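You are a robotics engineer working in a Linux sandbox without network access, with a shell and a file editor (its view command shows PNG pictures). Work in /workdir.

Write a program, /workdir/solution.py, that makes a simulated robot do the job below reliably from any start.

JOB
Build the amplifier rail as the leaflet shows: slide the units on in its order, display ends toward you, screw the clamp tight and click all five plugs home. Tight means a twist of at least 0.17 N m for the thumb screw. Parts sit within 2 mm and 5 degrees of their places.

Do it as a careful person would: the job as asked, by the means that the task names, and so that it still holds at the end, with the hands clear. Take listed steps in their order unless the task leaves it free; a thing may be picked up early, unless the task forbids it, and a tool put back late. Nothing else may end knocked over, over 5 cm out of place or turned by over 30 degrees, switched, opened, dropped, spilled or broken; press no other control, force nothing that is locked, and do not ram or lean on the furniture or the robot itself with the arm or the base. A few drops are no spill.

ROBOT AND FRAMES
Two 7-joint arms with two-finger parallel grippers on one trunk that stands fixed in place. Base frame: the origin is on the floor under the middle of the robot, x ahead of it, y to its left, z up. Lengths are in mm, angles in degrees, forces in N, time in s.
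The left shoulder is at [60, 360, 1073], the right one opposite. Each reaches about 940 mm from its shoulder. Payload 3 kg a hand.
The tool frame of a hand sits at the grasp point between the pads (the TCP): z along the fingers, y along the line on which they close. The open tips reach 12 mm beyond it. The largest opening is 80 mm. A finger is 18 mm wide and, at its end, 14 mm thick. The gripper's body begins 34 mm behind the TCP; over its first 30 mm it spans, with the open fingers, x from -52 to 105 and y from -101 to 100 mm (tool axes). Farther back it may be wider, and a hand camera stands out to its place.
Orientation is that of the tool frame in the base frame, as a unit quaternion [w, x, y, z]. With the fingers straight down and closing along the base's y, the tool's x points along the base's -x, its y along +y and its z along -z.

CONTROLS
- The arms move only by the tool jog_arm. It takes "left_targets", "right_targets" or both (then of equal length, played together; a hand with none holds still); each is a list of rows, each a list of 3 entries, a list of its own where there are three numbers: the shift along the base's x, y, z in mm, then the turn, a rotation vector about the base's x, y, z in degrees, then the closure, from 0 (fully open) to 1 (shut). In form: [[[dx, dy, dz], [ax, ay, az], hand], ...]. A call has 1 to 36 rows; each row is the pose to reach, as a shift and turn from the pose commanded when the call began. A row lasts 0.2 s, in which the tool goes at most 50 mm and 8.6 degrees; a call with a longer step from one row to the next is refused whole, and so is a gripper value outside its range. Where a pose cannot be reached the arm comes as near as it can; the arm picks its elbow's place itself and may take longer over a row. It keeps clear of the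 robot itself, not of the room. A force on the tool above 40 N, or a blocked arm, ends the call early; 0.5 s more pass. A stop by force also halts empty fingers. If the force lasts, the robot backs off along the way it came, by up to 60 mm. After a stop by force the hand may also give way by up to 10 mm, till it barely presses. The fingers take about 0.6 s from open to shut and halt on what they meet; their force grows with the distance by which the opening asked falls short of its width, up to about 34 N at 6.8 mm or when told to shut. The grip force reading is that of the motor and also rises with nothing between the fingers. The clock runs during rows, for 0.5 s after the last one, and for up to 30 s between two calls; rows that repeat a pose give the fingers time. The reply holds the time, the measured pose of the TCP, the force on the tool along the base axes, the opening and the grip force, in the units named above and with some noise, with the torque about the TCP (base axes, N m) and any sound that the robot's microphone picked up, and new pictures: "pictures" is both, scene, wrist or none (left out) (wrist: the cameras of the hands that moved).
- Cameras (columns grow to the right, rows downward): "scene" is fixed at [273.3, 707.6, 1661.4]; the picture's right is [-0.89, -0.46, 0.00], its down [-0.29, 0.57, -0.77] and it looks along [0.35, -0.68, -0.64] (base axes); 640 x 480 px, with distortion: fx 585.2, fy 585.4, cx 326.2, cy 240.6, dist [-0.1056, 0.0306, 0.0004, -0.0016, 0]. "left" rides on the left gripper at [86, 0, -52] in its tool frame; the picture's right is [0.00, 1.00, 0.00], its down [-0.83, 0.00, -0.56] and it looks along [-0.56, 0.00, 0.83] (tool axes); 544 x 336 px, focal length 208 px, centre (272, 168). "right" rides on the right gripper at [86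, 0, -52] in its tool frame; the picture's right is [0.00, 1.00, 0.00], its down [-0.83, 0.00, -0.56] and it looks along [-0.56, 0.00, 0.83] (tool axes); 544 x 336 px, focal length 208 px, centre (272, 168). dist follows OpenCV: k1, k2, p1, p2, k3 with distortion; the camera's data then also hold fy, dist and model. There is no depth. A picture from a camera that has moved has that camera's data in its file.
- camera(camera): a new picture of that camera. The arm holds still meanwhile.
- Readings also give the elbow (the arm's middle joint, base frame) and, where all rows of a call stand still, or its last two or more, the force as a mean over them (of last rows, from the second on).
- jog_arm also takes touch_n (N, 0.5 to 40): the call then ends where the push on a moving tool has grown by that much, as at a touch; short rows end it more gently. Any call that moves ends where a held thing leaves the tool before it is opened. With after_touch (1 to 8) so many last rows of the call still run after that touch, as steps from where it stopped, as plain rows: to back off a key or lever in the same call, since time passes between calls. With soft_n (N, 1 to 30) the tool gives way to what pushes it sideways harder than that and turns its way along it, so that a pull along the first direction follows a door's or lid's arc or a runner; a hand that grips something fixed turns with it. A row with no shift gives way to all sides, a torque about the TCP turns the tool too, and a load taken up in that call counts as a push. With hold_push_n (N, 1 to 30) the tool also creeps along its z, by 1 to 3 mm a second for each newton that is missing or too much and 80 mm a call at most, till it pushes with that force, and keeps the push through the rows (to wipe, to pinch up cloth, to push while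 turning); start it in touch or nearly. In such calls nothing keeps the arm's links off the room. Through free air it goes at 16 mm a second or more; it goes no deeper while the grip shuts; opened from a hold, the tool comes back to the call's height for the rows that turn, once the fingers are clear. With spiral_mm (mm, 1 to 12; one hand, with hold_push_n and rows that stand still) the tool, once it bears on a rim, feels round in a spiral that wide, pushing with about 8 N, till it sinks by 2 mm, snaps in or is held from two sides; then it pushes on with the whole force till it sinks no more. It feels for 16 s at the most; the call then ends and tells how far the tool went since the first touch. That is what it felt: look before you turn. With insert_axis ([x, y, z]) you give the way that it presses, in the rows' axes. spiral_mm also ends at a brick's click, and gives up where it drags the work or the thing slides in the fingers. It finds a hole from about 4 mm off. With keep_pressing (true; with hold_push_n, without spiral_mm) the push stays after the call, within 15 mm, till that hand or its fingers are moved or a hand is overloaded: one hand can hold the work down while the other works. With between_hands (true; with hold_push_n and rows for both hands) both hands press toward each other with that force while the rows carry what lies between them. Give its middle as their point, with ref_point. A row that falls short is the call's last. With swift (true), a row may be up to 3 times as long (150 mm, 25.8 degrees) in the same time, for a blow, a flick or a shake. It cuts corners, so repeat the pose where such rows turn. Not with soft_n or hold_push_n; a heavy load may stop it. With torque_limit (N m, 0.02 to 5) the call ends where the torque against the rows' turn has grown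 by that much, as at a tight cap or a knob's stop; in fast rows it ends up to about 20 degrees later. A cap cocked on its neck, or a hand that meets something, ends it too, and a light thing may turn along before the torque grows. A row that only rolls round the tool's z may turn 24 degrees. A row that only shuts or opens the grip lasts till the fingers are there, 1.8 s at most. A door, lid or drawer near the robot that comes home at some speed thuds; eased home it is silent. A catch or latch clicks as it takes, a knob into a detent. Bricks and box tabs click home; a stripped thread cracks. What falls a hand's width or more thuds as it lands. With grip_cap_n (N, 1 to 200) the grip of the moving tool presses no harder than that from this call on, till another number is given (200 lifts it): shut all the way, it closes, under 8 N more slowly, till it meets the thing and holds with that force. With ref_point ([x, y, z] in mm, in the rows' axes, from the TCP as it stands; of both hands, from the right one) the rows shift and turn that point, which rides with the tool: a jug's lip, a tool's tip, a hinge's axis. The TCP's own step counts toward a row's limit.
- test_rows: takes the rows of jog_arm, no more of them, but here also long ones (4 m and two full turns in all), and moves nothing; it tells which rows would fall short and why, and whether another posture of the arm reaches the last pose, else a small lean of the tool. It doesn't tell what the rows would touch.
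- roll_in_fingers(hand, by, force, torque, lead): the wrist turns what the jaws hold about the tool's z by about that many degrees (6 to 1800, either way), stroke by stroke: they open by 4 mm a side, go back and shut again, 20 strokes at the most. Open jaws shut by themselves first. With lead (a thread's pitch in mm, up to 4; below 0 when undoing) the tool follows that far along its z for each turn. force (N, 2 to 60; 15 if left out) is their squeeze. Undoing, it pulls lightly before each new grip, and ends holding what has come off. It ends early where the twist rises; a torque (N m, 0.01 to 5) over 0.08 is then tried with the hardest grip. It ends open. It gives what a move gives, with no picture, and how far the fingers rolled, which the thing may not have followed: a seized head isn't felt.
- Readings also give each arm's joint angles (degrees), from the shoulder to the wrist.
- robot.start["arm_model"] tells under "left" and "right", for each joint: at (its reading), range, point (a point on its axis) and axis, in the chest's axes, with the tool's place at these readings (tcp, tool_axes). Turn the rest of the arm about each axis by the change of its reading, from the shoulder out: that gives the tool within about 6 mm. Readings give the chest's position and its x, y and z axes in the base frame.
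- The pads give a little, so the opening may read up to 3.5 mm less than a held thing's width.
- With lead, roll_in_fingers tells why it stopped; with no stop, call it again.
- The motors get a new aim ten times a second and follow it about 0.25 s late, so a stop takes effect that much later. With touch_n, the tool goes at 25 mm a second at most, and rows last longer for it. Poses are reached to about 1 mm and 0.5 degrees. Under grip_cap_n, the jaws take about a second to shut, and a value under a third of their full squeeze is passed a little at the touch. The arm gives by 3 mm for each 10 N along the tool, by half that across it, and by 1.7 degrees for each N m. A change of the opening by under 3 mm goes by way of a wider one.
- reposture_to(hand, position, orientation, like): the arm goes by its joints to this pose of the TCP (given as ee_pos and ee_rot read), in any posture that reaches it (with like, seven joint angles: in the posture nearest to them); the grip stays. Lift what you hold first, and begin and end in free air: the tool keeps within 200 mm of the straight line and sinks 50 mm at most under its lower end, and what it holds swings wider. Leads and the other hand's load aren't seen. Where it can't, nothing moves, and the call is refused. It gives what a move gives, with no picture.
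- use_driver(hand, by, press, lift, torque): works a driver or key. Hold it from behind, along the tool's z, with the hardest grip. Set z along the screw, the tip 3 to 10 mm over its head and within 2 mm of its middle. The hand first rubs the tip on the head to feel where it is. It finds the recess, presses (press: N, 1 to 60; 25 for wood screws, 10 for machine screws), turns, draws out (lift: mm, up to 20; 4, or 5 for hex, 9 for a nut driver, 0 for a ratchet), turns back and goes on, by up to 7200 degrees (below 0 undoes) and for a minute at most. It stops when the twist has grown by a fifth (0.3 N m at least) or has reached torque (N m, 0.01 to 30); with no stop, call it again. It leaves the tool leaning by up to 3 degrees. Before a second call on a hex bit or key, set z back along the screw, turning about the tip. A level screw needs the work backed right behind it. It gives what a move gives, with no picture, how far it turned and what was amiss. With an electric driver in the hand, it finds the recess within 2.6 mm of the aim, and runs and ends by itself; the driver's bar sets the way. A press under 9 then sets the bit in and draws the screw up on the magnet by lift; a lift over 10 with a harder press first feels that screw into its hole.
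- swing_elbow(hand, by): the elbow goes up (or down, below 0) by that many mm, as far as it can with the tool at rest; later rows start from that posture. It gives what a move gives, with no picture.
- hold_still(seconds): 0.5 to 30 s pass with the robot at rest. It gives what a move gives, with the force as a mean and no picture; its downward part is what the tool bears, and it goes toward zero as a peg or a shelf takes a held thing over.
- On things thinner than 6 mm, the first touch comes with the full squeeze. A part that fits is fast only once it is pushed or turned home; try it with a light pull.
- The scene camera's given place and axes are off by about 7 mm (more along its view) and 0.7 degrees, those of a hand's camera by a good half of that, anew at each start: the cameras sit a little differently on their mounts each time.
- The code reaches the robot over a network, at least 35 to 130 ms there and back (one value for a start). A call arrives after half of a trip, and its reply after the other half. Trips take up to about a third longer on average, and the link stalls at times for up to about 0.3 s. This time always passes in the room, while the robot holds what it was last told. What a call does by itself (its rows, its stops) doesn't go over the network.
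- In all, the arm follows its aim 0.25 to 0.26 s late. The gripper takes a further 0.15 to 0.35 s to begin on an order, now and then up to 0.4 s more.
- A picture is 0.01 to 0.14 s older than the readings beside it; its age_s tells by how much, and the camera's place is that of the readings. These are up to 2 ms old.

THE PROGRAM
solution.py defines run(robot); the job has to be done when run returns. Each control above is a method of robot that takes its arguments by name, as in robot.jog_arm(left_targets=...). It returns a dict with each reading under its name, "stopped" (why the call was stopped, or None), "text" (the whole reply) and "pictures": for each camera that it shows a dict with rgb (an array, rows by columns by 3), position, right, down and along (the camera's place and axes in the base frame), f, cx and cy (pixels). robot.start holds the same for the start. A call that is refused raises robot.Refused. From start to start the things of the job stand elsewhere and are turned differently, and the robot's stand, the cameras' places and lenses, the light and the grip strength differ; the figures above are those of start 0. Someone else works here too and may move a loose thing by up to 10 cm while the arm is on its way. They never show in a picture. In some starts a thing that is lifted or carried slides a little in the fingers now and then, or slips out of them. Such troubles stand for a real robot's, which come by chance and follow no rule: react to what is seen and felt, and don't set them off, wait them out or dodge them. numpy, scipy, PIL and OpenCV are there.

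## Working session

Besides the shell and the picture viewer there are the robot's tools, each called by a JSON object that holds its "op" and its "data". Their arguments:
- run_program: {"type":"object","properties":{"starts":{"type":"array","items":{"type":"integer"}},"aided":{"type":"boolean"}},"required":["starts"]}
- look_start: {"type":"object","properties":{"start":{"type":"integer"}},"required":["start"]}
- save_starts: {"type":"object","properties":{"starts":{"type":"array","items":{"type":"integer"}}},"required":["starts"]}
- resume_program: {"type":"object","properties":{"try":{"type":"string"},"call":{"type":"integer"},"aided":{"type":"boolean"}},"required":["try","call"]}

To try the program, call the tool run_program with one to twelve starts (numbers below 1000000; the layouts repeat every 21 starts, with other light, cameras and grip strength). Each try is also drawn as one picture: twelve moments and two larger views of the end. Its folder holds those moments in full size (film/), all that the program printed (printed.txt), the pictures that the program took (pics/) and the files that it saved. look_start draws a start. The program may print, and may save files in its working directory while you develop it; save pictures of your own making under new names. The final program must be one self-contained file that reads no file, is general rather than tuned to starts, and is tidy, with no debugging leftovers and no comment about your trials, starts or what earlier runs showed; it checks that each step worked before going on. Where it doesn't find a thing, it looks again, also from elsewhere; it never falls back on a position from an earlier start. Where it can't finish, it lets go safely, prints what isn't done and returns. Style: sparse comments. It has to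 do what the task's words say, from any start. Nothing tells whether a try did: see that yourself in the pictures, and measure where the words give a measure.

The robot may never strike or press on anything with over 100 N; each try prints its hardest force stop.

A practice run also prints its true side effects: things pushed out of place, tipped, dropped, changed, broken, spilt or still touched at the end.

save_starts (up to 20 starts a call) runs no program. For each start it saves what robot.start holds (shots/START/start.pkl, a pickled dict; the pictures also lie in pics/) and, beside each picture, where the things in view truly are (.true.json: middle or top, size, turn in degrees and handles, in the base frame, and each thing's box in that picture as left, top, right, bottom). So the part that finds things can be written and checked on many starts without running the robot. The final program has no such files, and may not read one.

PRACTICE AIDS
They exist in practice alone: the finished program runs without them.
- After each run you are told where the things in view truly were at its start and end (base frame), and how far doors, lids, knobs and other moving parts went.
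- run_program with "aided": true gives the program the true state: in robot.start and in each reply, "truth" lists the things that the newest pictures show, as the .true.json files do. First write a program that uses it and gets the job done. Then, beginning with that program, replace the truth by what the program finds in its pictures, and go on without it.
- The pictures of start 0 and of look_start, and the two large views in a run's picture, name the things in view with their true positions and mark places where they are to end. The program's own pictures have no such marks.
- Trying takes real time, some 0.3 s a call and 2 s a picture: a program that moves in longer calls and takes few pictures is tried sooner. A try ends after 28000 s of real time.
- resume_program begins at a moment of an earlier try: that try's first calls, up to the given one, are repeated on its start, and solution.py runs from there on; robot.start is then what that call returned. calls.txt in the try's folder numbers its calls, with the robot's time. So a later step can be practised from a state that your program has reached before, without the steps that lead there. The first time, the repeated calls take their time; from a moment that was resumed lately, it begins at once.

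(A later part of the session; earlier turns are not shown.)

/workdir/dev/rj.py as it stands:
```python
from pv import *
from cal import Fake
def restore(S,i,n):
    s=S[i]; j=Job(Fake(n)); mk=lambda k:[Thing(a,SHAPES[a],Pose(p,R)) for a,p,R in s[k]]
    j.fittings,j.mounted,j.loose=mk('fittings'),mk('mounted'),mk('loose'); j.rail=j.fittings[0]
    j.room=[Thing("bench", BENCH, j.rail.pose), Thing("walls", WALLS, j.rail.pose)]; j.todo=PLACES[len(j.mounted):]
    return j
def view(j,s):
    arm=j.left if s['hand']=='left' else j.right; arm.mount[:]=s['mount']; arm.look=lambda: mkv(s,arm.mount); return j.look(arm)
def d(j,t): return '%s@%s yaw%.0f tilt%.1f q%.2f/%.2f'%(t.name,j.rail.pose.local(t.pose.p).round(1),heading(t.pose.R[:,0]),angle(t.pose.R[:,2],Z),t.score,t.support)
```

```bash
cd /workdir; cat src/i_job.py; cat dev/hook.py; cat dev/t44.py; cat dev/ed.py
```

```text
# ---------------------------------------------------------------- the job

class Job(Handler):
    def __init__(self, robot):
        super().__init__(robot)
        self.started = None

    def offset(self, place, pose):
        return self.rail.pose.local(pose.p) - place.home

    def height(self, place):
        return self.offset(place, self.right.load_pose())[2]

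    def align(self, views):
        """Fits the rail anew, with all that is on it, as the hand sees it from here."""
        held = [self.right.load] if self.right.load else []
        rail = Thing("rail", self.rail.shape, self.rail.pose, slack([1, 1, 0.01], [0.01, 0.01, 0.15]))
        fit([rail], views, self.beside(self.rail) + held, (3, 2, 1.5, 1.5))
        if rail.support > 0.2:
            self.rail.pose = rail.pose
            self.mounted = self.assembly(PLACES[:len(self.mounted)])

    def seen_in(self, place, views):
        """The place's part, fitted where the pictures show it best along its way in."""
        shape, give = SHAPES[place.name], slack(0.5 + 3 * place.out, 1.5, self.rail.pose.R)
        poses = [self.seat(place, out) for out in np.arange(0, place.length + 0.5)]
        turns, middles = np.array([pose.R for pose in poses]), np.array([pose(shape.middle) for pose in poses])
        scores = looks(shape).score(turns, middles, views, 1)
        parts = [Thing(place.name, shape, poses[i], give) for i in (round(place.released), 0, scores.argmax())]
        for part in parts:
            fit([part], views, self.fittings + self.mounted, (3, 2, 1.5, 1.5))
            rate(part, views)
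        return max(parts, key=lambda part: part.quality + 0.1 * (part is parts[1] and not place.released))

    def confirm(self, place, out=0.0):
        """Looks whether the part that was just let go is in its place, or at most that far out; tells how far."""
        for again in (False, True):
            views = self.views_of(self.seat(place)(SHAPES[place.name].middle)) if again else [self.look(self.right)]
            self.align(views)
            part = self.seen_in(place, views)
            offset = self.offset(place, part.pose)
            left = np.clip(offset @ place.out, -1.5, out)
            if part.quality > 0.6 and np.linalg.norm(offset - left * place.out) < 2:
                return max(left, 0.0)
        raise Trouble(f"the {place} is not in its place", part)

    def take(self, place):
        """Gets the part into the right hand, over its place or where it already is on its way in."""
        arm, part, self.started = self.right, self.started, None
        if part in self.loose:
            grip, yaw = self.ways_in(place)[0]
            grip = Grip(Pose(R=turn(Z, yaw)) * grip.pose, grip.width)
            self.hover(arm, part, grip, MARGINS[-1])
            self.grasp(arm, part, grip)
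            return 0, False
        yaw = self.fetch(place)
        mouth, onward = self.way_in(place, yaw, arm.hold)
        self.travel(arm, mouth, 22, onward)
        self.check_ready(place, yaw)
        return yaw, True

    def check_ready(self, place, yaw):
        """Looks at the held part and the rail, and whether the part can go in as it is held; gives the picture."""
        arm = self.right
        view = self.check_hold(arm)
        self.align([view])
        near = any(np.less(arm.hold.pose.apart(grip.pose), (7, 12)).all() for grip in mounting_grips(place.name))
        if not near or not arm.hold.fits(arm, self.seat(place, place.released, yaw), self.around(), -1.5):
            raise Trouble(f"the {place.name} has slid in the fingers")
        return view

    # units and clamp

    def set_on(self, place, yaw):
        arm = self.right
        for aside in (0, 0, 0.8, -0.8):
            mouth = self.seat(place, place.length, yaw).moved(aside * self.rail.pose.R[:, 1])
            arm.settle(mouth.moved(9 * Z) * arm.hold.pose)
            arm.move(arm.aim.moved(-13 * Z), mm=1, touch_n=3.5)
            if self.height(place) < 1.5:
                return arm.go(arm.aim.moved(0.3 * Z))
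            arm.go(arm.aim.moved(8 * Z), mm=3)
            self.check_ready(place, yaw)
        raise Trouble(f"the {place.name} does not go onto the rail")

    def slide(self, place):
        arm, along = self.right, self.rail.pose.R[:, 0]
        for lift in (0, 0.7, -0.5, 0.3):
            left = self.offset(place, arm.load_pose())[0]
            if left < 7 or not arm.move(arm.aim.moved((6 - left) * along), mm=4, touch_n=10):
                arm.move(arm.aim.moved(-12 * along), mm=0.5, touch_n=8)
            left = self.offset(place, arm.load_pose())[0]
            if not arm.holding() or self.height(place) > 3.5:
                raise Trouble(f"the {place.name} does not run on the rail")
            if left < 3.5:
                return
            arm.move(arm.aim.moved(5 * along), mm=1, touch_n=10)
            arm.move(arm.aim.moved(-5 * Z), mm=0.7, touch_n=4)
            arm.go(arm.aim.moved(lift * Z))
        arm.move(arm.aim.moved((place.length - left - 5) * along), mm=4, touch_n=12)
        raise Trouble(f"the {place.name} sticks on the rail")

    def slide_on(self, place):
        yaw, in_the_air = self.take(place)
        if in_the_air:
            self.set_on(place, yaw)
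        self.slide(place)
        self.let_go(self.right)
        self.confirm(place)

    # screw and plugs

    def over_hole(self, place, yaw):
        """Holds the part just over its hole, as both are seen in one picture."""
        arm, high = self.right, 5 if place.name == "screw" else 13
        arm.settle(self.seat(place, place.length + high, yaw) * arm.hold.pose)
        view = self.check_ready(place, yaw)
        base = next(thing for thing in self.mounted if thing.name == place.base)
        seen = Thing(base.name, base.shape, base.pose, slack([0.4, 0.7, 0.1], [0.1, 0.1, 0.4], base.pose.R))
        fit([seen], [view], self.beside(base) + [arm.load], (2, 1.5, 1.5))
        for height in (high, 3):
            mouth = self.seat(place, place.length + height, yaw)
            arm.settle(Pose([*seen.pose(place.home[1] * Y)[:2], mouth.p[2]], mouth.R) * arm.hold.pose)

    def lower_to(self, place, height, mm, force):
        self.right.move(self.right.aim.moved((height - self.height(place)) * Z), mm=mm, touch_n=force)

    def feel_in(self, force):
        self.right.move(self.right.aim, rest=2, hold_push_n=force, spiral_mm=3.5, insert_axis=[0, 0, -1])

    def resists(self):
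        """Tells whether the held part stays put under a light pull."""
        arm, start = self.right, self.right.pose
        fast = arm.move(arm.aim.moved(4 * Z), mm=0.4, rest=1, touch_n=4) and arm.pose.p[2] < start.p[2] + 1.5
        arm.move(arm.aim.moved(-10 * Z), mm=0.7, touch_n=15)
        arm.go(arm.pose, rest=1)
        return bool(fast)

    def plug_in(self, place):
        arm, (yaw, in_the_air) = self.right, self.take(place)
        for attempt in range(3):
            arm.clicked = False
            if in_the_air or attempt:
                self.over_hole(place, yaw)
                self.lower_to(place, 3, 0.7, 5)
            if self.height(place) > place.length - 1.2:
                self.feel_in(18)
            if not arm.clicked and self.height(place) < place.length - 1.2:
                self.lower_to(place, -9, 0.7, 23)
            arm.go(arm.pose, rest=1)
            home = self.height(place) < 4 and (arm.clicked or self.resists())
            if home or arm.move(arm.aim.moved((place.length + 4 - self.height(place)) * Z), mm=0.7, touch_n=6):
                if not home:
                    self.lower_to(place, -9, 0.7, 23)
                    arm.go(arm.pose, rest=1)
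                self.let_go(arm)
                self.confirm(place)
                return
        raise Trouble(f"the {place} does not click home")

    def stand_screw(self, place):
        arm, (yaw, _) = self.right, self.take(place)
        for attempt in range(3):
            self.over_hole(place, yaw)
            if attempt:
                self.feel_in(6)
            self.lower_to(place, 3, 1, 3)
            if self.height(place) < place.length - 8:
                self.let_go(arm)
                return
            arm.go(arm.aim.moved(8 * Z), mm=2, touch_n=8)
        raise Trouble("the screw does not go into the clamp")

    def screw_tight(self, place):
        arm, started, self.started = self.right, self.started, None
        if started in self.loose:
            self.loose.remove(started)
        else:
            self.stand_screw(place)

        def head(out, yaw=45):
            return Pose(self.seat(place, out + 56).p, pointing(arm.neutral(self.rail.middle) + yaw))

        def come_over(out):
            if max(arm.aim.apart(head(out + 35))) > 15:
                self.started = Thing("screw", SHAPES["screw"], self.seat(place, out))
                self.loose.append(self.started)
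                self.travel(arm, head(out + 35), onward=[head(0), head(0, 55), head(0, -130)], opening=40)
                self.loose.remove(self.started)
                self.started = None

        come_over(place.released)
        left, slips = self.confirm(place, 12), 0
        for _ in range(9):
            come_over(left)
            arm.settle(head(left + 18))
            arm.go(arm.true(head(left)), mm=3, touch_n=5)
            tight = arm.roll(min(360 * left + 200, 1500), 0.28 if slips < 2 else 0.22, 1.0 if left > 0.5 else 0.01)
            arm.go(arm.aim.moved(35 * Z), head(left + 35), rest=1)
            slips, left = slips + (left < 0.5), self.confirm(place, 12)
            if tight and left < 2.7:
                return
        raise Trouble("the screw does not get tight", Thing("screw", SHAPES["screw"], self.seat(place, left)))

    # the whole

    def recover(self, trouble):
        """Empties the hands and finds out where the part in question is now."""
        lost, place = [trouble.part] if trouble.part else [], self.todo[0]
        for arm in (self.left, self.right):
            start = arm.aim = arm.pose
            if arm.holding():
                if not arm.move(start.moved(25 * Z), mm=2, touch_n=6) and arm.holding():
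                    self.put_away(arm)
                    continue
                arm.move(start, mm=2, touch_n=6)
            if arm.load:
                lost.append(self.let_go(arm))
        for part in lost:
            views = self.locate(part)
            if part.name == place.name and gap(part, self.lane, 40) < 40:
                inside = self.seen_in(place, views)
                rivals = [other for other in self.loose if other.name == part.name and gap(other, inside) < 0]
                needed = max([0.75] + [other.quality - 0.15 for other in rivals])
                if (rivals or part.name in self.missing()) and inside.quality > needed:
                    self.loose = [other for other in self.loose if other not in rivals] + [inside]
                    self.started = inside
            if part.name in self.missing():
                self.look_for(part.name)
            for other in self.loose:
                other.trusted |= other.name == part.name and np.linalg.norm(other.middle - part.middle) < 3

    def insist(self, step, tries):
        trouble = None
        for attempt in range(tries):
            try:
                if trouble and self.fittings[2:]:
                    self.recover(trouble)
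                    if attempt % 4 == 0:
                        self.look_all_over(15)
                return step(attempt)
            except Trouble as error:
                print("Trying again:", error)
                trouble = error
        raise trouble

    def mount(self, place):
        if place.name in SLIDERS:
            self.slide_on(place)
        elif place.name == "screw":
            self.screw_tight(place)
        else:
            self.plug_in(place)

    def build(self):
        self.insist(lambda attempt: self.survey(15 * attempt), 3)
        while self.todo:
            place = self.todo[0]
            self.insist(lambda _: self.mount(place), 12)
            self.mounted += self.assembly([self.todo.pop(0)])

    def leave(self):
        for arm in (self.left, self.right):
            with contextlib.suppress(Trouble):
                if arm.holding():
                    self.recover(Trouble(""))
            with contextlib.suppress(Trouble):
                if arm.load:
                    self.let_go(arm)
                self.travel(arm, arm.home)


def run(robot):
    job = Job(robot)
    try:
        job.build()
    except Exception as trouble:
        print("Gave up:", trouble)
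    job.leave()
    print("Not done: " + ", ".join(map(str, job.todo)) if job.todo else "The rail is built.")


# ======== development hooks (not part of the final program)
import pickle, time, sys, traceback
np.set_printoptions(suppress=True, linewidth=170, precision=2)
TAG = ['']; COUNT = [0]; CLOCK = [0]; JOB = []; T0 = time.time(); LOGF = open('log.txt', 'w'); DEPTH = [0]
def log(*a):
    print('%6.0f' % CLOCK[0], '  ' * DEPTH[0], *a, file=LOGF, flush=True)
def loc(p):
    return JOB[0].rail.pose.local(p).round(1) if JOB and JOB[0].rail else np.round(p, 1)
def desc(t):
    if isinstance(t, Thing): return '%s@%s yaw%.0f tilt%.0f q%.2f/%.2f' % (t.name, loc(t.middle), heading(t.pose.R[:, 0 if abs(t.pose.R[2, 0]) < .9 else 2]), angle(t.pose.R[:, 2], Z), t.score, t.support)
    if isinstance(t, Arm): return t.side
    if isinstance(t, Grip): return 'grip%s z%s w%.0f%s' % (t.pose.p.round(1), t.pose.R[:, 2].round(2), t.width, ' rough' * t.rough)
    if isinstance(t, Pose): return 'pose%s' % loc(t.p)
    if isinstance(t, View): return 'view'
    if isinstance(t, (list, tuple)): return '[' + ', '.join(desc(x) for x in t[:3]) + ']'
    return str(t)
def _look(self):
    shot = self.robot.camera(camera=self.side); picture = shot["pictures"][self.side]
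    self.pose = camera_pose(picture) * self.lens.inv()
    p = {k: picture[k] for k in ('position', 'right', 'down', 'along', 'f', 'cx', 'cy')}
    j = JOB[0]; dump = lambda ts: [(t.name, t.pose.p, t.pose.R) for t in ts]
    p.update(png=cv2.imencode('.png', picture['rgb'])[1], name=TAG[0], hand=self.side, tcp=self.pose.p, R=self.pose.R, truth=shot.get('truth'), opening=self.opening, mount=self.mount.copy(), elbow=self.elbow, joints=self.joints,
             fittings=dump(j.fittings), mounted=dump(j.mounted), loose=dump(j.loose), load=dump([self.load.at(self.load_pose())] if self.load else []))
    with open('shots.pk', 'ab') as f: pickle.dump(p, f)
    if TAG[0] not in ('survey', 'find_rail'): log('pic', COUNT[0])
    COUNT[0] += 1
    return View(picture, self.mount, self.pose, self.opening)
Arm.look = _look
_take = Arm.take
def take(self, reply):
    out = _take(self, reply); CLOCK[0] = reply.get('clock', 0)
    extra = [l for l in reply['text'].split('\n') if l.startswith(('stopped', 'heard', 'fingers', 'went', 'felt')) or not l.startswith(('left_', 'right_', 'chest', 'clock', 'truth', 'hardest', 'stops so')) and 'joints allow' not in l]
    if JOB and extra: log('>', self.side[0], loc(self.pose.p), 'load', loc(self.load_pose().p) if self.load else '', 'F', self.force, 'w', self.opening, 'elbow', loc(self.elbow)[0], '|', ' '.join(extra)[:260])
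    return out
Arm.take = take
def trace(cls, name, after=None):
    f = getattr(cls, name)
    def g(self, *a, **k):
        old, t0 = TAG[0], time.process_time(); TAG[0] = name
        log(name, *[desc(x) for x in a if not (name == 'plan_shift' and isinstance(x, list))]); DEPTH[0] += 1
        try:
            r = f(self, *a, **k)
            if r is not None or after: log('=', desc(r), after(self, *a) if after else '', '%.0fs' % (time.process_time() - t0))
            return r
        except Trouble as e:
            log('!!', e); raise
        finally:
            TAG[0] = old; DEPTH[0] -= 1
    setattr(cls, name, g)
stock = lambda s, *a: '\n' + '\n'.join('           ' + desc(t) for t in s.things[:3] + s.loose) + ' missing %s mounts %s %s' % (s.missing(), s.right.mount, s.left.mount)
for n in ('slide_on', 'screw_tight', 'plug_in', 'set_on', 'slide', 'hover', 'stand_screw', 'recover', 'plan_shift', 'put_down', 'put_away', 'look_for', 'feel_in', 'resists', 'seen_in', 'survey', 'views_of', 'blockers', 'confirm'): trace(Job, n)
trace(Job, 'take_stock', stock); trace(Arm, 'tuck', lambda s, *a: 'elbow %s' % loc(s.elbow))
trace(Job, 'grasp', lambda s, arm, *a: 'w %.1f F %s' % (arm.opening, arm.force))
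trace(Job, 'check_hold', lambda s, arm: '%s %s w %.1f' % (desc(arm.load), desc(arm.hold), arm.opening))
trace(Job, 'align', lambda s, *a: '%s %.2f' % (s.rail.pose.p, heading(s.rail.pose.R[:, 0])))
trace(Job, 'over_hole', lambda s, *a: 'load %s' % loc(s.right.load_pose().p))
_rate = rate
def rate(thing, views):
    q = _rate(thing, views)
    if TAG[0] == 'hover': log('seen', desc(thing))
    return q
_init = Job.__init__
def init(self, robot):
    _init(self, robot); JOB[:] = [self]
Job.__init__ = init
_run = run
def run(robot):
    try: _run(robot)
    except Exception: print(traceback.format_exc()[-500:]); log(traceback.format_exc())
    print('sim %.0f s, real %.0f s, cpu %.0f s, %d pics' % (CLOCK[0], time.time() - T0, time.process_time(), COUNT[0]))
_move = Arm.move
def move(self, *poses, **k):
    q = self.joints; far = poses[-1].apart(self.aim)
    if far[0] > 60 or far[1] > 20:
        for p in self.steps(poses): q = self.follow(q, p)
    r = _move(self, *poses, **k)
    if (far[0] > 60 or far[1] > 20) and not r and np.linalg.norm(self.chain(q)[1][3] - self.elbow) > 20: log('ELBOW', self.side, 'predicted', self.chain(q)[1][3].round(), 'is', self.elbow, q.round(), self.joints.round())
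    return r
Arm.move = move
_build = Job.build
def build(self):
    try: _build(self)
    except Exception as e:
        if not isinstance(e, Trouble): print(traceback.format_exc()[-600:])
        raise
Job.build = build
from kin import *
def explain(j,arm,goal,onward=()):
    hp,sf=j.hand_passes,j.swing_for
    def hand_passes(a,steps,c):
        r=hp(a,steps,c)
        if not r:
            for p in steps:
                b=in_the_way(a.bulk(p),j.tall,0,c)
                if b or a.stretch(p)>716: print('   hand fails',c,j.rail.pose.local(p.p).round(),b and b.name,round(a.stretch(p))); break
        return r
    def swing_for(a,first,steps):
        r=sf(a,first,steps)
        print('   leg to',j.rail.pose.local(steps[-1].p).round(),'from',first.round(),'->',r and r[0])
        if not r:
            for swing,q in j.postures(a,first):
                doubt=0
                for i,p in enumerate(steps):
                    b,q=q,a.follow(q,p); doubt=min(250,doubt+a.doubt(b,q)); w=in_the_way(a.links(q,doubt),j.tall+j.room[:1],0)
                    if not a.within(q) or w: print('      swing',swing,'step',i,len(steps),q.round(),'doubt',round(doubt),w and w.name); break
        return r
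    j.hand_passes,j.swing_for=hand_passes,swing_for
    print('route',bool(j.route(arm,goal,onward))); del j.hand_passes,j.swing_for
def case(k):
    if k==0:
        S=shots(32,1021); j,r=resume(S,105,1021); a=j.left; a.go(a.aim.moved(-40*Z)); a.go(raised(a.aim,45)); a.opening=r.w['left']=16; return j,a,a.home,()
    S=shots(32,1010); j,r=resume(S,50,1010); a=j.right; part=[p for p in j.loose if p.name=='clamp'][0]; a.go(a.aim.moved(-45*Z)); a.go(a.aim.moved(15*Z))
    grip=Grip(part.pose.inv()*a.aim.moved(-15*Z),50); a.load,a.hold=part,grip; j.loose.remove(part); a.opening=50
    yaw=[y for g,y in j.ways_in(PLACES[6]) if max(g.pose.apart(grip.pose))<4][0]
    return (j,a,*j.way_in(PLACES[6],yaw,grip))
if __name__=='__main__':
  for k in (0,1):
    j,a,goal,onward=case(k); print(a.joints.round(),np.array(a.model['range']).T); explain(j,a,goal,onward)
def sub(f, old, new, count=1):
    p='/workdir/src/'+f; s=open(p).read()
    assert s.count(old)==count, (f, s.count(old), old[:80])
    open(p,'w').write(s.replace(old,new))
def between(f, start, end, new):
    p='/workdir/src/'+f; s=open(p).read()
    assert s.count(start)==1, (f, s.count(start), start)
    i=s.index(start); j=s.index(end,i) if end else len(s)
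    open(p,'w').write(s[:i]+new+s[j:])
```

```bash
cd /workdir/dev; export OMP_NUM_THREADS=1 OPENBLAS_NUM_THREADS=1; cat kin.py; cat sim.py; cat t28.py; cat t46.py; timeout 500 python t44.py
```

```text
"""kinematic stand-in for the robot: arms follow rows by the program's own arm model"""
from dv import *
import copy
class Kin:
    class Refused(Exception): pass
    def __init__(s,n):
        s.start=pickle.load(open(f'/workdir/shots/{n%21}/start.pkl','rb')); s.clock=0; s.trace=[]; s.tucks=0; s.calls=0
        s.arms={k:Arm(s,k) for k in('left','right')}; s.q={k:a.joints.copy() for k,a in s.arms.items()}; s.aim={k:a.pose for k,a in s.arms.items()}; s.w={k:80. for k in s.arms}; s.watch=None
    def reply(s,text='snap rose to the torque'):
        out={'text':text,'stopped':None,'clock':s.clock}
        for k,a in s.arms.items():
            p=s.aim[k]; tool,pl,_=a.chain(s.q[k])
            if tool.apart(p)[0]>8: p=tool
            out.update({k+'_ee_pos':p.p,k+'_ee_rot':np.roll(Rotation.from_matrix(p.R).as_quat(),1),k+'_contact_force':[0,0,0],k+'_grip_width':s.w[k],k+'_joint angles':s.q[k],k+'_elbow':pl[3]})
        return out
    def jog_arm(s,left_targets=None,right_targets=None,**o):
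        k='left' if left_targets else 'right'; rows=left_targets or right_targets; a=s.arms[k]; p0=last=s.aim[k]; s.calls+=1
        assert len(rows)<=36
        for d,r,c in rows:
            p=Pose(p0.p+d,turn(r,1)@p0.R); mm,dg=p.apart(last); assert mm<=50 and dg<=8.6,(mm,dg)
            n=3 if mm>20 or dg>4 else 1
            for f in np.arange(1,n+1)/n: s.q[k]=a.follow(s.q[k],Pose(last.p+f*(p.p-last.p),turn(rotvec(p.R@last.R.T),f)@last.R))
            last=p; s.w[k]=80*(1-c); s.clock+=.2
            if s.watch: s.watch(k,s.q[k],p)
        s.aim[k]=last; s.clock+=.6; return s.reply()
    def reposture_to(s,hand,position,orientation,like):
        s.aim[hand]=Pose(position,Rotation.from_quat(np.roll(orientation,-1)).as_matrix()); s.q[hand]=s.arms[hand].follow(np.array(like),s.aim[hand]); s.tucks+=1; s.clock+=1.5
        if s.watch: s.watch(hand,s.q[hand],s.aim[hand])
        return s.reply()
    def roll_in_fingers(s,hand,**o):
        a=s.arms[hand]; p0=s.aim[hand]
        return s.reply()
def resume(S,i,n):
    s=S[i]; r=Kin(n); j=Job(r); mk=lambda k:[Thing(a,SHAPES[a],Pose(p,R)) for a,p,R in s[k]]
    j.fittings,j.mounted,j.loose=mk('fittings'),mk('mounted'),mk('loose'); j.rail=j.fittings[0]
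    j.room=[Thing("bench", BENCH, j.rail.pose), Thing("walls", WALLS, j.rail.pose)]; j.todo=PLACES[len(j.mounted):]
    j.right.home=j.rail.pose * Pose([350, -90, 190], pointing(90))
    j.left.go(j.left.home)
    h=s['hand']; r.q[h]=s['joints']; r.aim[h]=Pose(s['tcp'],s['R']); r.w[h]=s['opening']; a=getattr(j,h); a.take(r.reply()); a.aim=a.pose; a.closure=1-s['opening']/80
    return j,r
"""whole job on the kinematic stand-in, with perception replaced by the truth: sim.py layout[:seed] ..."""
from kin import *
import time
NOM={0:(725,-37),1:(725,-37),2:(775,-37),3:(725,-87),4:(775,-37),5:(725,-87),6:(725,-37),7:(725,-37),8:(775,-37),9:(725,-137),10:(725,-87),11:(775,-137),12:(725,-87),13:(725,-137),14:(775,-37),15:(725,-87),16:(775,-87),17:(775,-37),18:(775,-87),19:(725,-137)}
LEAF={0:(75,122,0),1:(38,130,-1),2:(12,132,-7),3:(74,115,1),4:(131,81,-5),5:(21,133,-1),6:(112,132,3),7:(128,123,-2),8:(88,127,3),9:(126,126,3),10:(96,137,-2),11:(178,138,0),12:(70,144,-2),14:(133,124,1),16:(79,89,-3),18:(41,119,1)}
NAMES={'amplifier plug':'white plug','end clamp':'clamp','end unit':'end unit','gateway unit':'gateway','terminal plug':'green plug','thumb screw':'screw','plug board':'board'}
def lying(name,xy,R,z=TABLE): 
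    sh=SHAPES[name]; return Thing(name,sh,Pose(np.r_[xy,z+drop(sh,R)]-R@sh.middle,R))
def world(n,rng):
    rail=Thing('rail',RAIL,Pose([*NOM[n],740],turn(Z,-90))); amps=list(rng.permutation([k for k in SHAPES if 'amplifier' in k])); out=[]; board=lying('board',(715,104),turn(Z,-100))
    for t in truthlib.truth(n):
        if t['name'] not in NAMES and t['name']!='rail amplifier': continue
        name=str(amps.pop()) if t['name']=='rail amplifier' else NAMES[t['name']]
        R=turn(Z,t['yaw'])
        if name=='screw': R=turn(Z,t['yaw']-90)@rests(name)[0]
        elif t['tilt']>45: R=turn(Z,227 if n==16 else rng.uniform(0,360))@(turn(Y,90) if t['centre'][2]%746%740<8 else turn(X,90))
        th=lying(name,t['centre'][:2],R)
        if name=='board': board=th; continue
        if name!='screw' and t['tilt']<45: th.pose.p[2]=t['foot_top_z'][0]
        elif name!='screw': th.pose.p[2]+=t['centre'][2]-th.middle[2]
        out.append(th)
    R=rail.pose.R@turn(Z,rng.uniform(-7,7))@rests('leaflet')[0]
    leaf=lying('leaflet',rail.pose([rng.uniform(20,135),rng.uniform(205,220),0])[:2],R)
    if n in LEAF: leaf.pose=rail.pose*Pose([*LEAF[n][:2],0],turn(Z,LEAF[n][2])@rests('leaflet')[0])
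    return rail,leaf,board,out
class Sim(Job):
    def __init__(s,n,seed):
        s.rng=np.random.default_rng(seed*100+n); s.seed=seed; super().__init__(Kin(n)); s.w=world(n,s.rng); s.out=[]; s.longest=0; s.t=time.time(); s.worst=99
        s.robot.watch=s.watch
        for a in (s.left,s.right): a.holding=(lambda a: lambda: bool(a.load))(a)
    def watch(s,k,q,p):
        s.longest=max(s.longest,time.time()-s.t)
        if s.room and s.robot.calls%2:
            a=getattr(s,k); m=min(t.shape.depth(t.pose.local([b.pose.p]))[0]-r for b,r in a.links(q) for t in s.room[1:]+[s.w[1]]); s.worst=min(s.worst,m)
        s.t=time.time()
    def d(s,t): return '%s%s/%.0f'%(t.name[:3],s.rail.pose.local(t.middle).round().astype(int).tolist(),askew(t.name,t.pose.R))
    def look(s,arm): return None
    def align(s,v): pass
    def locate(s,p): pass
    def check_hold(s,arm): pass
    def survey(s,j):
        s.travel(s.left,s.left.home)
        for x,y,yaw in ((600,-220,0),(690,-70,-70),(690,-180,80)): s.look_from(s.right,Pose([x,y,TABLE+165],pointing(yaw)))
        rail,leaf,board,parts=s.w; s.rail,s.fittings,s.right.home=rail,[rail],rail.pose*Pose([350,-90,190],pointing(90)); s.room=[Thing("bench",BENCH,rail.pose),Thing("walls",WALLS,rail.pose)]
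        n=len(s.tour(s.right)),len(s.tour(s.left)); s.fittings+=[leaf,board]; s.loose=parts
        if n!=(7,6): s.out.append('TOUR %s'%(n,))
        for p in parts:
            if clearance(p,s.beside(p))<-3: s.out.append('(overlap %s)'%s.d(p))
        if s.seed>=10:
            for p in s.rng.choice(parts,3,replace=False):
                for _ in range(100):
                    t=lying(p.name,p.middle[:2]+s.rng.uniform(-70,70,2),turn(Z,s.rng.uniform(0,360))@(rests(p.name)[s.rng.integers(len(rests(p.name)))]))
                    l=rail.pose.local(t.middle)
                    if min(gap(t,o) for o in s.beside(p))>1 and -300<l[0]<560 and -190<l[1]<150: p.pose=t.pose; break
    def hover(s,arm,part,grip,margin):
        tool=part.pose*grip.pose; s.travel(arm,raised(tool,HOVER),onward=[tool],opening=grip.opening(margin))
    def pick(s,arm,part,grip,margin):
        s.out.append('%s %s m%s lean%.0f'%(arm.side[0],s.d(part),margin,angle((part.pose*grip.pose).R[:,2],-Z))+' ROUGH'*grip.rough)
        s.hover(arm,part,grip,margin); s.grasp(arm,part,grip); arm.opening=s.robot.w[arm.side]=grip.width; arm.closure=1-grip.width/80; arm.go(arm.aim.moved(15*Z))
    def put_down(s,arm,pose):
        super().put_down(arm,pose); s.loose[-1].pose=pose; s.out[-1]='SHIFT '+s.out[-1]+'->'+s.d(s.loose[-1])
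    def confirm(s,place,out=0): return 0.
    def set_on(s,place,yaw): s.right.settle(s.seat(place,place.length,yaw)*s.right.hold.pose)
    def slide(s,place): s.right.go(s.right.aim.moved(-place.length*s.rail.pose.R[:,0]))
    def plug_in(s,place):
        yaw,_=s.take(place); s.right.go(s.seat(place,0,yaw)*s.right.hold.pose); s.let_go(s.right)
    def stand_screw(s,place):
        yaw,_=s.take(place); s.right.go(s.seat(place,6,yaw)*s.right.hold.pose); s.let_go(s.right)
    def insist(s,step,tries):
        for attempt in range(3):
            try: return step(0)
            except Trouble as e:
                s.out.append('!!%s'%e)
                for a in (s.left,s.right):
                    if a.load: s.put_away(a)
                if 'gripped' in str(e): break
        s.out.append('FAIL'); s.loose=[p for p in s.loose if [p]!=s.candidates(s.todo[0])[:1]]
if __name__=='__main__':
  for a in sys.argv[1:]:
    n,seed=(list(map(int,a.split(':')))+[0])[:2]; j=Sim(n,seed); t0=time.time(); j.build(); j.leave()
    print(a,'%.0fs longest %.0fs sim %.0fs tucks %d links %.0f |'%(time.time()-t0,j.longest,j.robot.clock,j.robot.tucks,j.worst),' | '.join(o for o in j.out if not (o.startswith('r ') and ' m3 ' in o)),flush=True)
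from rj import *
import time,sys
def why(j,part,margin=0.5,kinds=None):
    for ways in kinds or (grips,rough_grips):
      t0=time.time(); G=ways(part); t1=time.time()-t0
      for arm in (j.left,j.right):
        c=Counter(); t0=time.time()
        for g in G:
            tool=part.pose*g.pose; th=j.around(part)
            if not arm.reaches(tool): c['reach']+=1; continue
            b=in_the_way(arm.pieces(tool,g.opening(margin)),th,.5,.35)
            if b: c[b.name]+=1
            elif not g.fits(arm,part.pose,th,margin): c['fits']+=1
            else: c['ok lean%d'%round(angle(tool.R[:,2],-Z))]+=1
        print(' ',ways.__name__,arm.side,len(G),dict(c),'%.1f %.1f'%(t1,time.time()-t0))
def plans(j,part):
    for margin,ways in EFFORTS:
        t0=time.time(); p=j.plan_shift(part,margin,ways(part))
        print(margin,ways.__name__,p and (p[0].side,p[1].pose.p.round(1),round(angle((part.pose*p[1].pose).R[:,2],-Z)),round(p[1].width),j.rail.pose.local(p[2].p).round()),'%.0fs'%(time.time()-t0))
if __name__=='__main__':
  for st,i,xy in ((53,65,(-94,-24)),(58,72,(-118,140)),(58,71,(-118,140))):
    S=shots(29,st); j=restore(S,i,st); j.right.home=j.rail.pose*Pose([350,-90,190],pointing(90))
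    part=min(j.loose,key=lambda p:np.linalg.norm(j.rail.pose.local(p.middle)[:2]-xy)); print(st,d(j,part))
    if np.linalg.norm(j.rail.pose.local(part.middle)[:2]-xy)<20: why(j,part); plans(j,part)
from t44 import *
S=shots(32,1010); print(S[50]['joints'],S[50]['elbow'])
for dq in (-10,-5,0,5,10):
    j,a,goal,onward=case(1); a.joints=a.swivel(a.joints,dq); print(dq,a.joints.round(),[round(j.room[1].shape.depth(j.room[1].pose.local([b.pose.p]))[0]-r) for b,r in a.links(a.joints)]); explain(j,a,goal,onward)
[ 161.  -72. -112.  121. -126.  100.  -46.] [[-164.  -99. -164.    6. -164.  -33. -209.]
 [ 164.   99.  164.  174.  164.  179.  119.]]
   leg to [-638. -374.  260.] from [ 157.  -68. -105.  124. -122.  101.  -49.] -> None
      swing 0 step 12 17 [ 68. -98. -71. 163. -87. 101.  14.] doubt 250 None
      swing 1 step 2 17 [ 134.  -98.  -91.  142. -137.  118.  -40.] doubt 90 None
   leg to [-150. -150.  130.] from [ 157.  -68. -105.  124. -122.  101.  -49.] -> 1
   leg to [-150. -150.  260.] from [ 159.  -90.  -96.  119. -139.  117.  -61.] -> None
      swing 0 step 2 17 [ 156.  -99.  -88.  119. -138.  119.  -42.] doubt 90 None
   leg to [  -0. -150.  130.] from [ 157.  -68. -105.  124. -122.  101.  -49.] -> None
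      swing 0 step 0 5 [ 163.  -70. -106.  118. -121.  103.  -49.] doubt 30 None
      swing 1 step 1 5 [ 165.  -91.  -96.  114. -139.  118.  -60.] doubt 60 None
   hand fails 0.6 [ 80. -90. 239.] None 718
route False
[  -6.   50.  -10.   90.   11.   42. -201.] [[-164.  -99. -164.    6. -164.  -33. -209.]
 [ 164.   99.  164.  174.  164.  179.  119.]]
   leg to [151.  -1. 121.] from [  -5.   40.  -12.   92.   10.   49. -200.] -> 0
   leg to [99. -1. 31.] from [ 30.  50. -23.  79.  22.  56. -88.] -> 0
route True
```

```bash
cd /workdir; cat src/a_base.py; sed -n 1,140p src/b_shapes.py
```

```text
"""Builds the amplifier rail: units, end clamp, thumb screw and plugs."""
import contextlib
import copy
import functools
import itertools
import time
from collections import Counter

import cv2
import numpy as np
from scipy import ndimage
from scipy.spatial.transform import Rotation

X, Y, Z = np.eye(3)


# ---------------------------------------------------------------- poses

def turn(axis, degrees):
    return Rotation.from_rotvec(np.asarray(axis, float) * degrees, degrees=True).as_matrix()


def rotvec(R):
    return Rotation.from_matrix(R).as_rotvec(degrees=True)


def unit(v):
    return v / np.linalg.norm(v, axis=-1, keepdims=True)


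def heading(v):
    return float(np.degrees(np.arctan2(v[1], v[0])))


def angle(a, b):
    return float(np.degrees(np.arccos(np.clip(unit(a) @ unit(b), -1, 1))))


class Pose:
    def __init__(self, p=(0, 0, 0), R=np.eye(3)):
        self.p, self.R = np.array(p, float), np.array(R, float)

    def __mul__(self, other):
        return Pose(self(other.p), self.R @ other.R)

    def __call__(self, points):
        return np.asarray(points, float) @ self.R.T + self.p

    def local(self, points):
        return (np.asarray(points, float) - self.p) @ self.R

    def inv(self):
        return Pose(-self.p @ self.R, self.R.T)

    def moved(self, shift):
        return Pose(self.p + shift, self.R)

    def apart(self, other):
        return np.linalg.norm(self.p - other.p), np.linalg.norm(rotvec(self.R @ other.R.T))


DOWN = np.diag([-1.0, 1.0, -1.0])


# ---------------------------------------------------------------- shapes

class Shape:
    """Boxes and round parts about z, with points along the edges that a picture shows."""

    def __init__(self, step=2.5):
        self.step, self.rounds, self.colours = step, [], []
        self.lo, self.hi, self.points, self.tangents = (np.zeros((0, 3)) for _ in range(4))

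    def line(self, *corners):
        for a, b in zip(np.array(corners[:-1], float), np.array(corners[1:], float)):
            count = max(1, round(np.linalg.norm(b - a) / self.step))
            share = (np.arange(count)[:, None] + 1) / (count + 1)
            self.points = np.vstack([self.points, a + share * (b - a)])
            self.tangents = np.vstack([self.tangents, np.tile(unit(b - a), (count, 1))])
        return self

    def frame(self, x, y, z):
        return self.line(*[(x[i], y[j], z) for i, j in ((0, 0), (1, 0), (1, 1), (0, 1), (0, 0))])

    def ring(self, radius, z, x=0.0, y=0.0):
        a = np.linspace(0, 2 * np.pi, max(8, round(6.3 * radius / self.step)), endpoint=False)
        c, s = np.cos(a), np.sin(a)
        self.points = np.vstack([self.points, np.c_[x + radius * c, y + radius * s, z + 0 * a]])
        self.tangents = np.vstack([self.tangents, np.c_[-s, c, 0 * a]])
        return self

    def solid(self, x, y, z, colour=None):
        self.lo = np.vstack([self.lo, [min(x), min(y), min(z)]])
        self.hi = np.vstack([self.hi, [max(x), max(y), max(z)]])
        self.colours.append(colour)
        return self

    def box(self, x, y, z, colour=None, floor=True):
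        for i, j in itertools.product(x, y):
            self.line((i, j, z[0]), (i, j, z[1]))
        if floor:
            self.frame(x, y, z[0])
        return self.frame(x, y, z[1]).solid(x, y, z, colour)

    def patch(self, x, y, z):
        return self.frame(x, y, z).solid(x, y, (z - 1, z + 0.2), "hole")

    def round(self, radius, z, colour=None):
        self.rounds.append((radius, z))
        for a, b in ((0.94, 0.34), (0.71, 0.71), (0.34, 0.94)):
            self.solid(span(2 * a * radius), span(2 * b * radius), z, colour)
        return self.ring(radius, z[0]).ring(radius, z[1])

    def depth(self, points):
        """How far the points lie outside the shape."""
        out = np.maximum(self.lo - points[:, None], points[:, None] - self.hi)
        return (np.linalg.norm(np.maximum(out, 0), axis=2) + np.minimum(out.max(2), 0)).min(1)

    def corners(self):
        return np.array([c for lo, hi in zip(self.lo, self.hi) for c in itertools.product(*zip(lo, hi))])

    def probes(self):
        return np.vstack([self.points, self.corners, (self.lo + self.hi) / 2])

    def middle(self):
        return (self.lo.min(0) + self.hi.max(0)) / 2

    def size(self):
        return self.hi.max(0) - self.lo.min(0)

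    def radius(self):
        return np.linalg.norm(self.size) / 2

    def outline(self, eye):
        points, tangents = [self.points], [self.tangents]
        for radius, z in self.rounds:
            heights = np.arange(z[0] + 1, z[1], self.step / 2)
            spread = np.arccos(min(1.0, radius / (np.hypot(*eye[:2]) + 1e-9)))
            for a in np.arctan2(eye[1], eye[0]) + np.array([spread, -spread]):
                points.append(heights[:, None] * Z + [radius * np.cos(a), radius * np.sin(a), 0])
                tangents.append(np.tile(Z, (len(heights), 1)))
        return np.vstack(points), np.vstack(tangents)


def span(width, middle=0.0):
    return middle - width / 2, middle + width / 2


def slack(mm, degrees, axes=np.eye(3), lever=(0, 0, 0)):
    """How firmly a fit keeps a pose, from its spreads along and about these axes at the end of the lever."""
    rows = np.block([[axes.T, np.radians(np.cross(lever, axes.T))], [np.zeros((3, 3)), axes.T]])
    rows /= np.r_[np.broadcast_to(mm, 3), np.broadcast_to(degrees, 3)][:, None]
    return rows.T @ rows


FLAT = slack([20, 20, 0.01], [0.01, 0.01, 30])
FREE = slack(10, 20)
MOUNT_SLACK = slack(3, 0.5)


class Thing:
    def __init__(self, name, shape, pose, give=FLAT):
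        self.name, self.shape, self.pose, self.slack = name, shape, pose, give
        self.support = self.seen = self.score = 0
        self.trusted, self.stuck, self.doubts = False, False, 0

    @property
    def middle(self):
        return self.pose(self.shape.middle)

    @property
    def quality(self):
        return self.score + self.support

    def at(self, pose):
        return Thing(self.name, self.shape, pose, self.slack)


def gap(a, b, beyond=30.0):
    """The distance between two things, where it is under the given one."""
    if b.shape.depth(b.pose.local(a.middle[None]))[0] - a.shape.radius > beyond:
        return beyond
    ab = b.pose.inv() * a.pose
    return min(b.shape.depth(ab(a.shape.probes)).min(), a.shape.depth(ab.local(b.shape.probes)).min())


def fingers(tool, opening):
    out = []
    for side in (1, -1):
        root = tool * Pose([0, side * opening / 2, 0], turn(Z, 90 - 90 * side))
        out += [Thing("finger", FINGER_TIP, root), Thing("finger", FINGER_STEM, root * STEM)]
    return out


FINGER_TIP = Shape(3).box(span(18), (0, 14.5), (-9, 12))
FINGER_STEM = Shape(4).box(span(22), (-5, 5), (-40, 0))
STEM = Pose([0, 11, -7], turn(X, 25))
```

```bash
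cd /workdir; sed -n 140,230p src/b_shapes.py; cat dev/rj.py; cat dev/short.py; cat dev/lg.sh; ls runs | tail -3; ls runs/032* | head -30
```

```text
STEM = Pose([0, 11, -7], turn(X, 25))
HAND = (Shape(6).box(span(54), span(202), (-112, -35)).box((-53, -27), span(34), (-83, -46))
        .box((27, 92), span(26), (-105, -76)))
CAMERA = Shape(6).box(span(25), span(27), span(27))
CAMERA_PLACE = Pose([94.3, 0, -66.2], turn(Y, -34))
DOT = Shape().solid(span(1), span(1), span(1))


def slider(width, length, height, colour):
    """A body with the slot that runs on the rail."""
    x = span(width)
    shape = Shape(3).box(x, span(length), (0, height), colour, floor=False)
    for k in (1, -1):
        end, hook = k * length / 2, k * 14.5
        shape.line((x[0], hook, 0), (x[0], end, 0), (x[1], end, 0), (x[1], hook, 0))
        shape.line((k * x[1], -17, SLOT), (k * x[1], 17, SLOT))
    return shape


def amplifier(colour):
    shape = slider(12, 72, 36, colour).patch(span(6.6), span(12.6, SOCKET), 36)
    return shape.frame(span(10), (-34, 6), 37.6).solid(span(10), (-34, 6), (36, 37.6), "display")


def end_unit():
    """It has no display, but the same seam as the others on the side of the sockets."""
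    shape = slider(12, 72, 36, "black").line((-6, 11, SLOT), (-6, 11, 36), (6, 11, 36), (6, 11, SLOT))
    return shape.line((-6, 11, 26.5), (-6, 36, 26.5)).line((6, 11, 26.5), (6, 36, 26.5))


def plug(width, length, colour, screws):
    body = Shape(2).box(span(width), span(length), (TONGUE, 24), colour)
    for y in screws:
        body.ring(1.3, 24, 0, y)
    return body.box(span(width - 4), span(length - 6), (0, TONGUE), colour)


def rail_shape():
    shape = Shape(4).solid((-27, 179.8), span(96), (0, PLATE), "plate")
    shape.box((-11, 0), span(51.4), (PLATE, 46.3), "yellow", floor=False)
    for x in (-27, 179.8):
        shape.line((x, -40, PLATE), (x, 40, PLATE))
    for k in (1, -1):
        shape.line((-19, k * 48, PLATE), (171.8, k * 48, PLATE))
        shape.line((0, k * 17.5, FLANGE), (120.4, k * 17.5, FLANGE), (127.7, k * 13.4, FLANGE))
        shape.line((0, k * 12, FLANGE), (120.4, k * 12, FLANGE))
        shape.solid((0, 120.4), (k * 12, k * 17.5), (FLANGE - 1, FLANGE), "steel")
        shape.solid((0, 165), (k * 12, k * 13.4), (PLATE, FLANGE), "steel")
        shape.ring(3.3, 9, -17.6, k * 39).ring(3.3, 9, 170.3, k * 39)
    shape.line((108, -30, PLATE), (116.5, -34.2, PLATE), (116.5, -25.8, PLATE), (108, -30, PLATE))
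    return shape.ring(7.5, 20.2, BOSS).solid(span(13, BOSS), span(13), (PLATE, 20.2), "orange")


def leaflet_shape():
    shape = Shape(8).solid(span(420), (0, 25), (0, 300), "white")
    for x in (-210, -201, -100.5, 0, 100.5, 201, 210):
        shape.line((x, 0, 10), (x, 0, 185))
    for z in (1, 8, 95):
        shape.line((-205, 0, z), (205, 0, z))
    return shape


TABLE, PLATE, FLANGE, SLOT, SOCKET, TONGUE, BOSS = 740.0, 6.0, 21.0, 6.0, 23.0, 8.0, 93.6
SHAPES = {
    "rail": rail_shape(),
    "leaflet": leaflet_shape(),
    "board": Shape(4).box(span(136), span(110), (0, 26), "plate"),
    "gateway": slider(24, 72, 36, "grey").patch(span(8.6), span(18.6, SOCKET), 36),
    **{f"{colour} amplifier": amplifier(colour) for colour in ("blue", "red", "yellow", "teal")},
    "end unit": end_unit(),
    "clamp": slider(18, 50, 20, "pale").ring(3.4, 20),
    "screw": Shape(2).round(12, (44, 58), "orange").round(6, (22, 44), "steel").round(3, (0, 22), "steel"),
    "green plug": plug(12, 24, "green", (-8, -4, 0, 4, 8)),
    "white plug": plug(10, 18, "pale", (-5, 0, 5)),
}
PARTS = [name for name in SHAPES if name not in ("rail", "leaflet", "board")] + ["white plug"] * 3
SLIDERS = {"gateway": 12.2, "blue amplifier": 30.3, "red amplifier": 42.4, "yellow amplifier": 54.4,
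           "teal amplifier": 66.5, "end unit": 78.5, "clamp": 93.5}

# The bench, the walls around it and the room that the assembly takes, in the rail's frame.
LANE = (Shape(6).solid((0, 168), span(76), (PLATE + 1, 72)).solid((-4, 168), span(116), (27, 72))
        .solid((84, 168), span(96), (17, 27)))
BENCH = Shape().solid((-325, 603), (-220, 375), (-40, 0))
WALLS = (Shape().solid((613, 700), (-900, 450), (0, 1500)).solid((-900, 700), (375, 450), (0, 1500))
         .solid((491, 613), (-1200, -335), (0, 1500)))
from pv import *
from cal import Fake
def restore(S,i,n):
    s=S[i]; j=Job(Fake(n)); mk=lambda k:[Thing(a,SHAPES[a],Pose(p,R)) for a,p,R in s[k]]
    j.fittings,j.mounted,j.loose=mk('fittings'),mk('mounted'),mk('loose'); j.rail=j.fittings[0]
    j.room=[Thing("bench", BENCH, j.rail.pose), Thing("walls", WALLS, j.rail.pose)]; j.todo=PLACES[len(j.mounted):]
    return j
def view(j,s):
    arm=j.left if s['hand']=='left' else j.right; arm.mount[:]=s['mount']; arm.look=lambda: mkv(s,arm.mount); return j.look(arm)
def d(j,t): return '%s@%s yaw%.0f tilt%.1f q%.2f/%.2f'%(t.name,j.rail.pose.local(t.pose.p).round(1),heading(t.pose.R[:,0]),angle(t.pose.R[:,2],Z),t.score,t.support)
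import sys
for l in sys.stdin:
    p=l.strip().split(' | '); print(p[0],len(p)-1,'shifts',' | '.join(x for x in p[1:] if ' m3 ' not in x))
#!/bin/bash
# lg.sh run start [from to]
f=/workdir/runs/$(printf %03d $1)_start$2/log.txt
sed -n "${3:-1},${4:-\$}p" $f | sed -e 's/; the commanded pose is now the measured one//; s/ (the readings are from after the stop)//; s/ (right hand)//; s/ (left hand)//; s/stopped: stopped/stopped/; s/the force on the tool changed by as much as was asked.*/touch/; s/  */ /g; s/\[ /[/g; s/ \]/]/g' | grep -v "stops so far: [0-9]*$" | sed "s,hardest press.*stops so far: [0-9]*,," | grep -v '^ *[0-9]* align' | grep -v '^ *[0-9]* check_hold' | cut -c1-${W:-190}
032_start1025
032_start1027
032_start1028
runs/032_start1003:
calls.txt
film
film.png
log.txt
pics
printed.txt
shots.pk
solution.py

runs/032_start1005:
calls.txt
film
film.png
log.txt
pics
printed.txt
shots.pk
solution.py

runs/032_start1010:
calls.txt
film
film.png
log.txt
pics
printed.txt
shots.pk
solution.py
```

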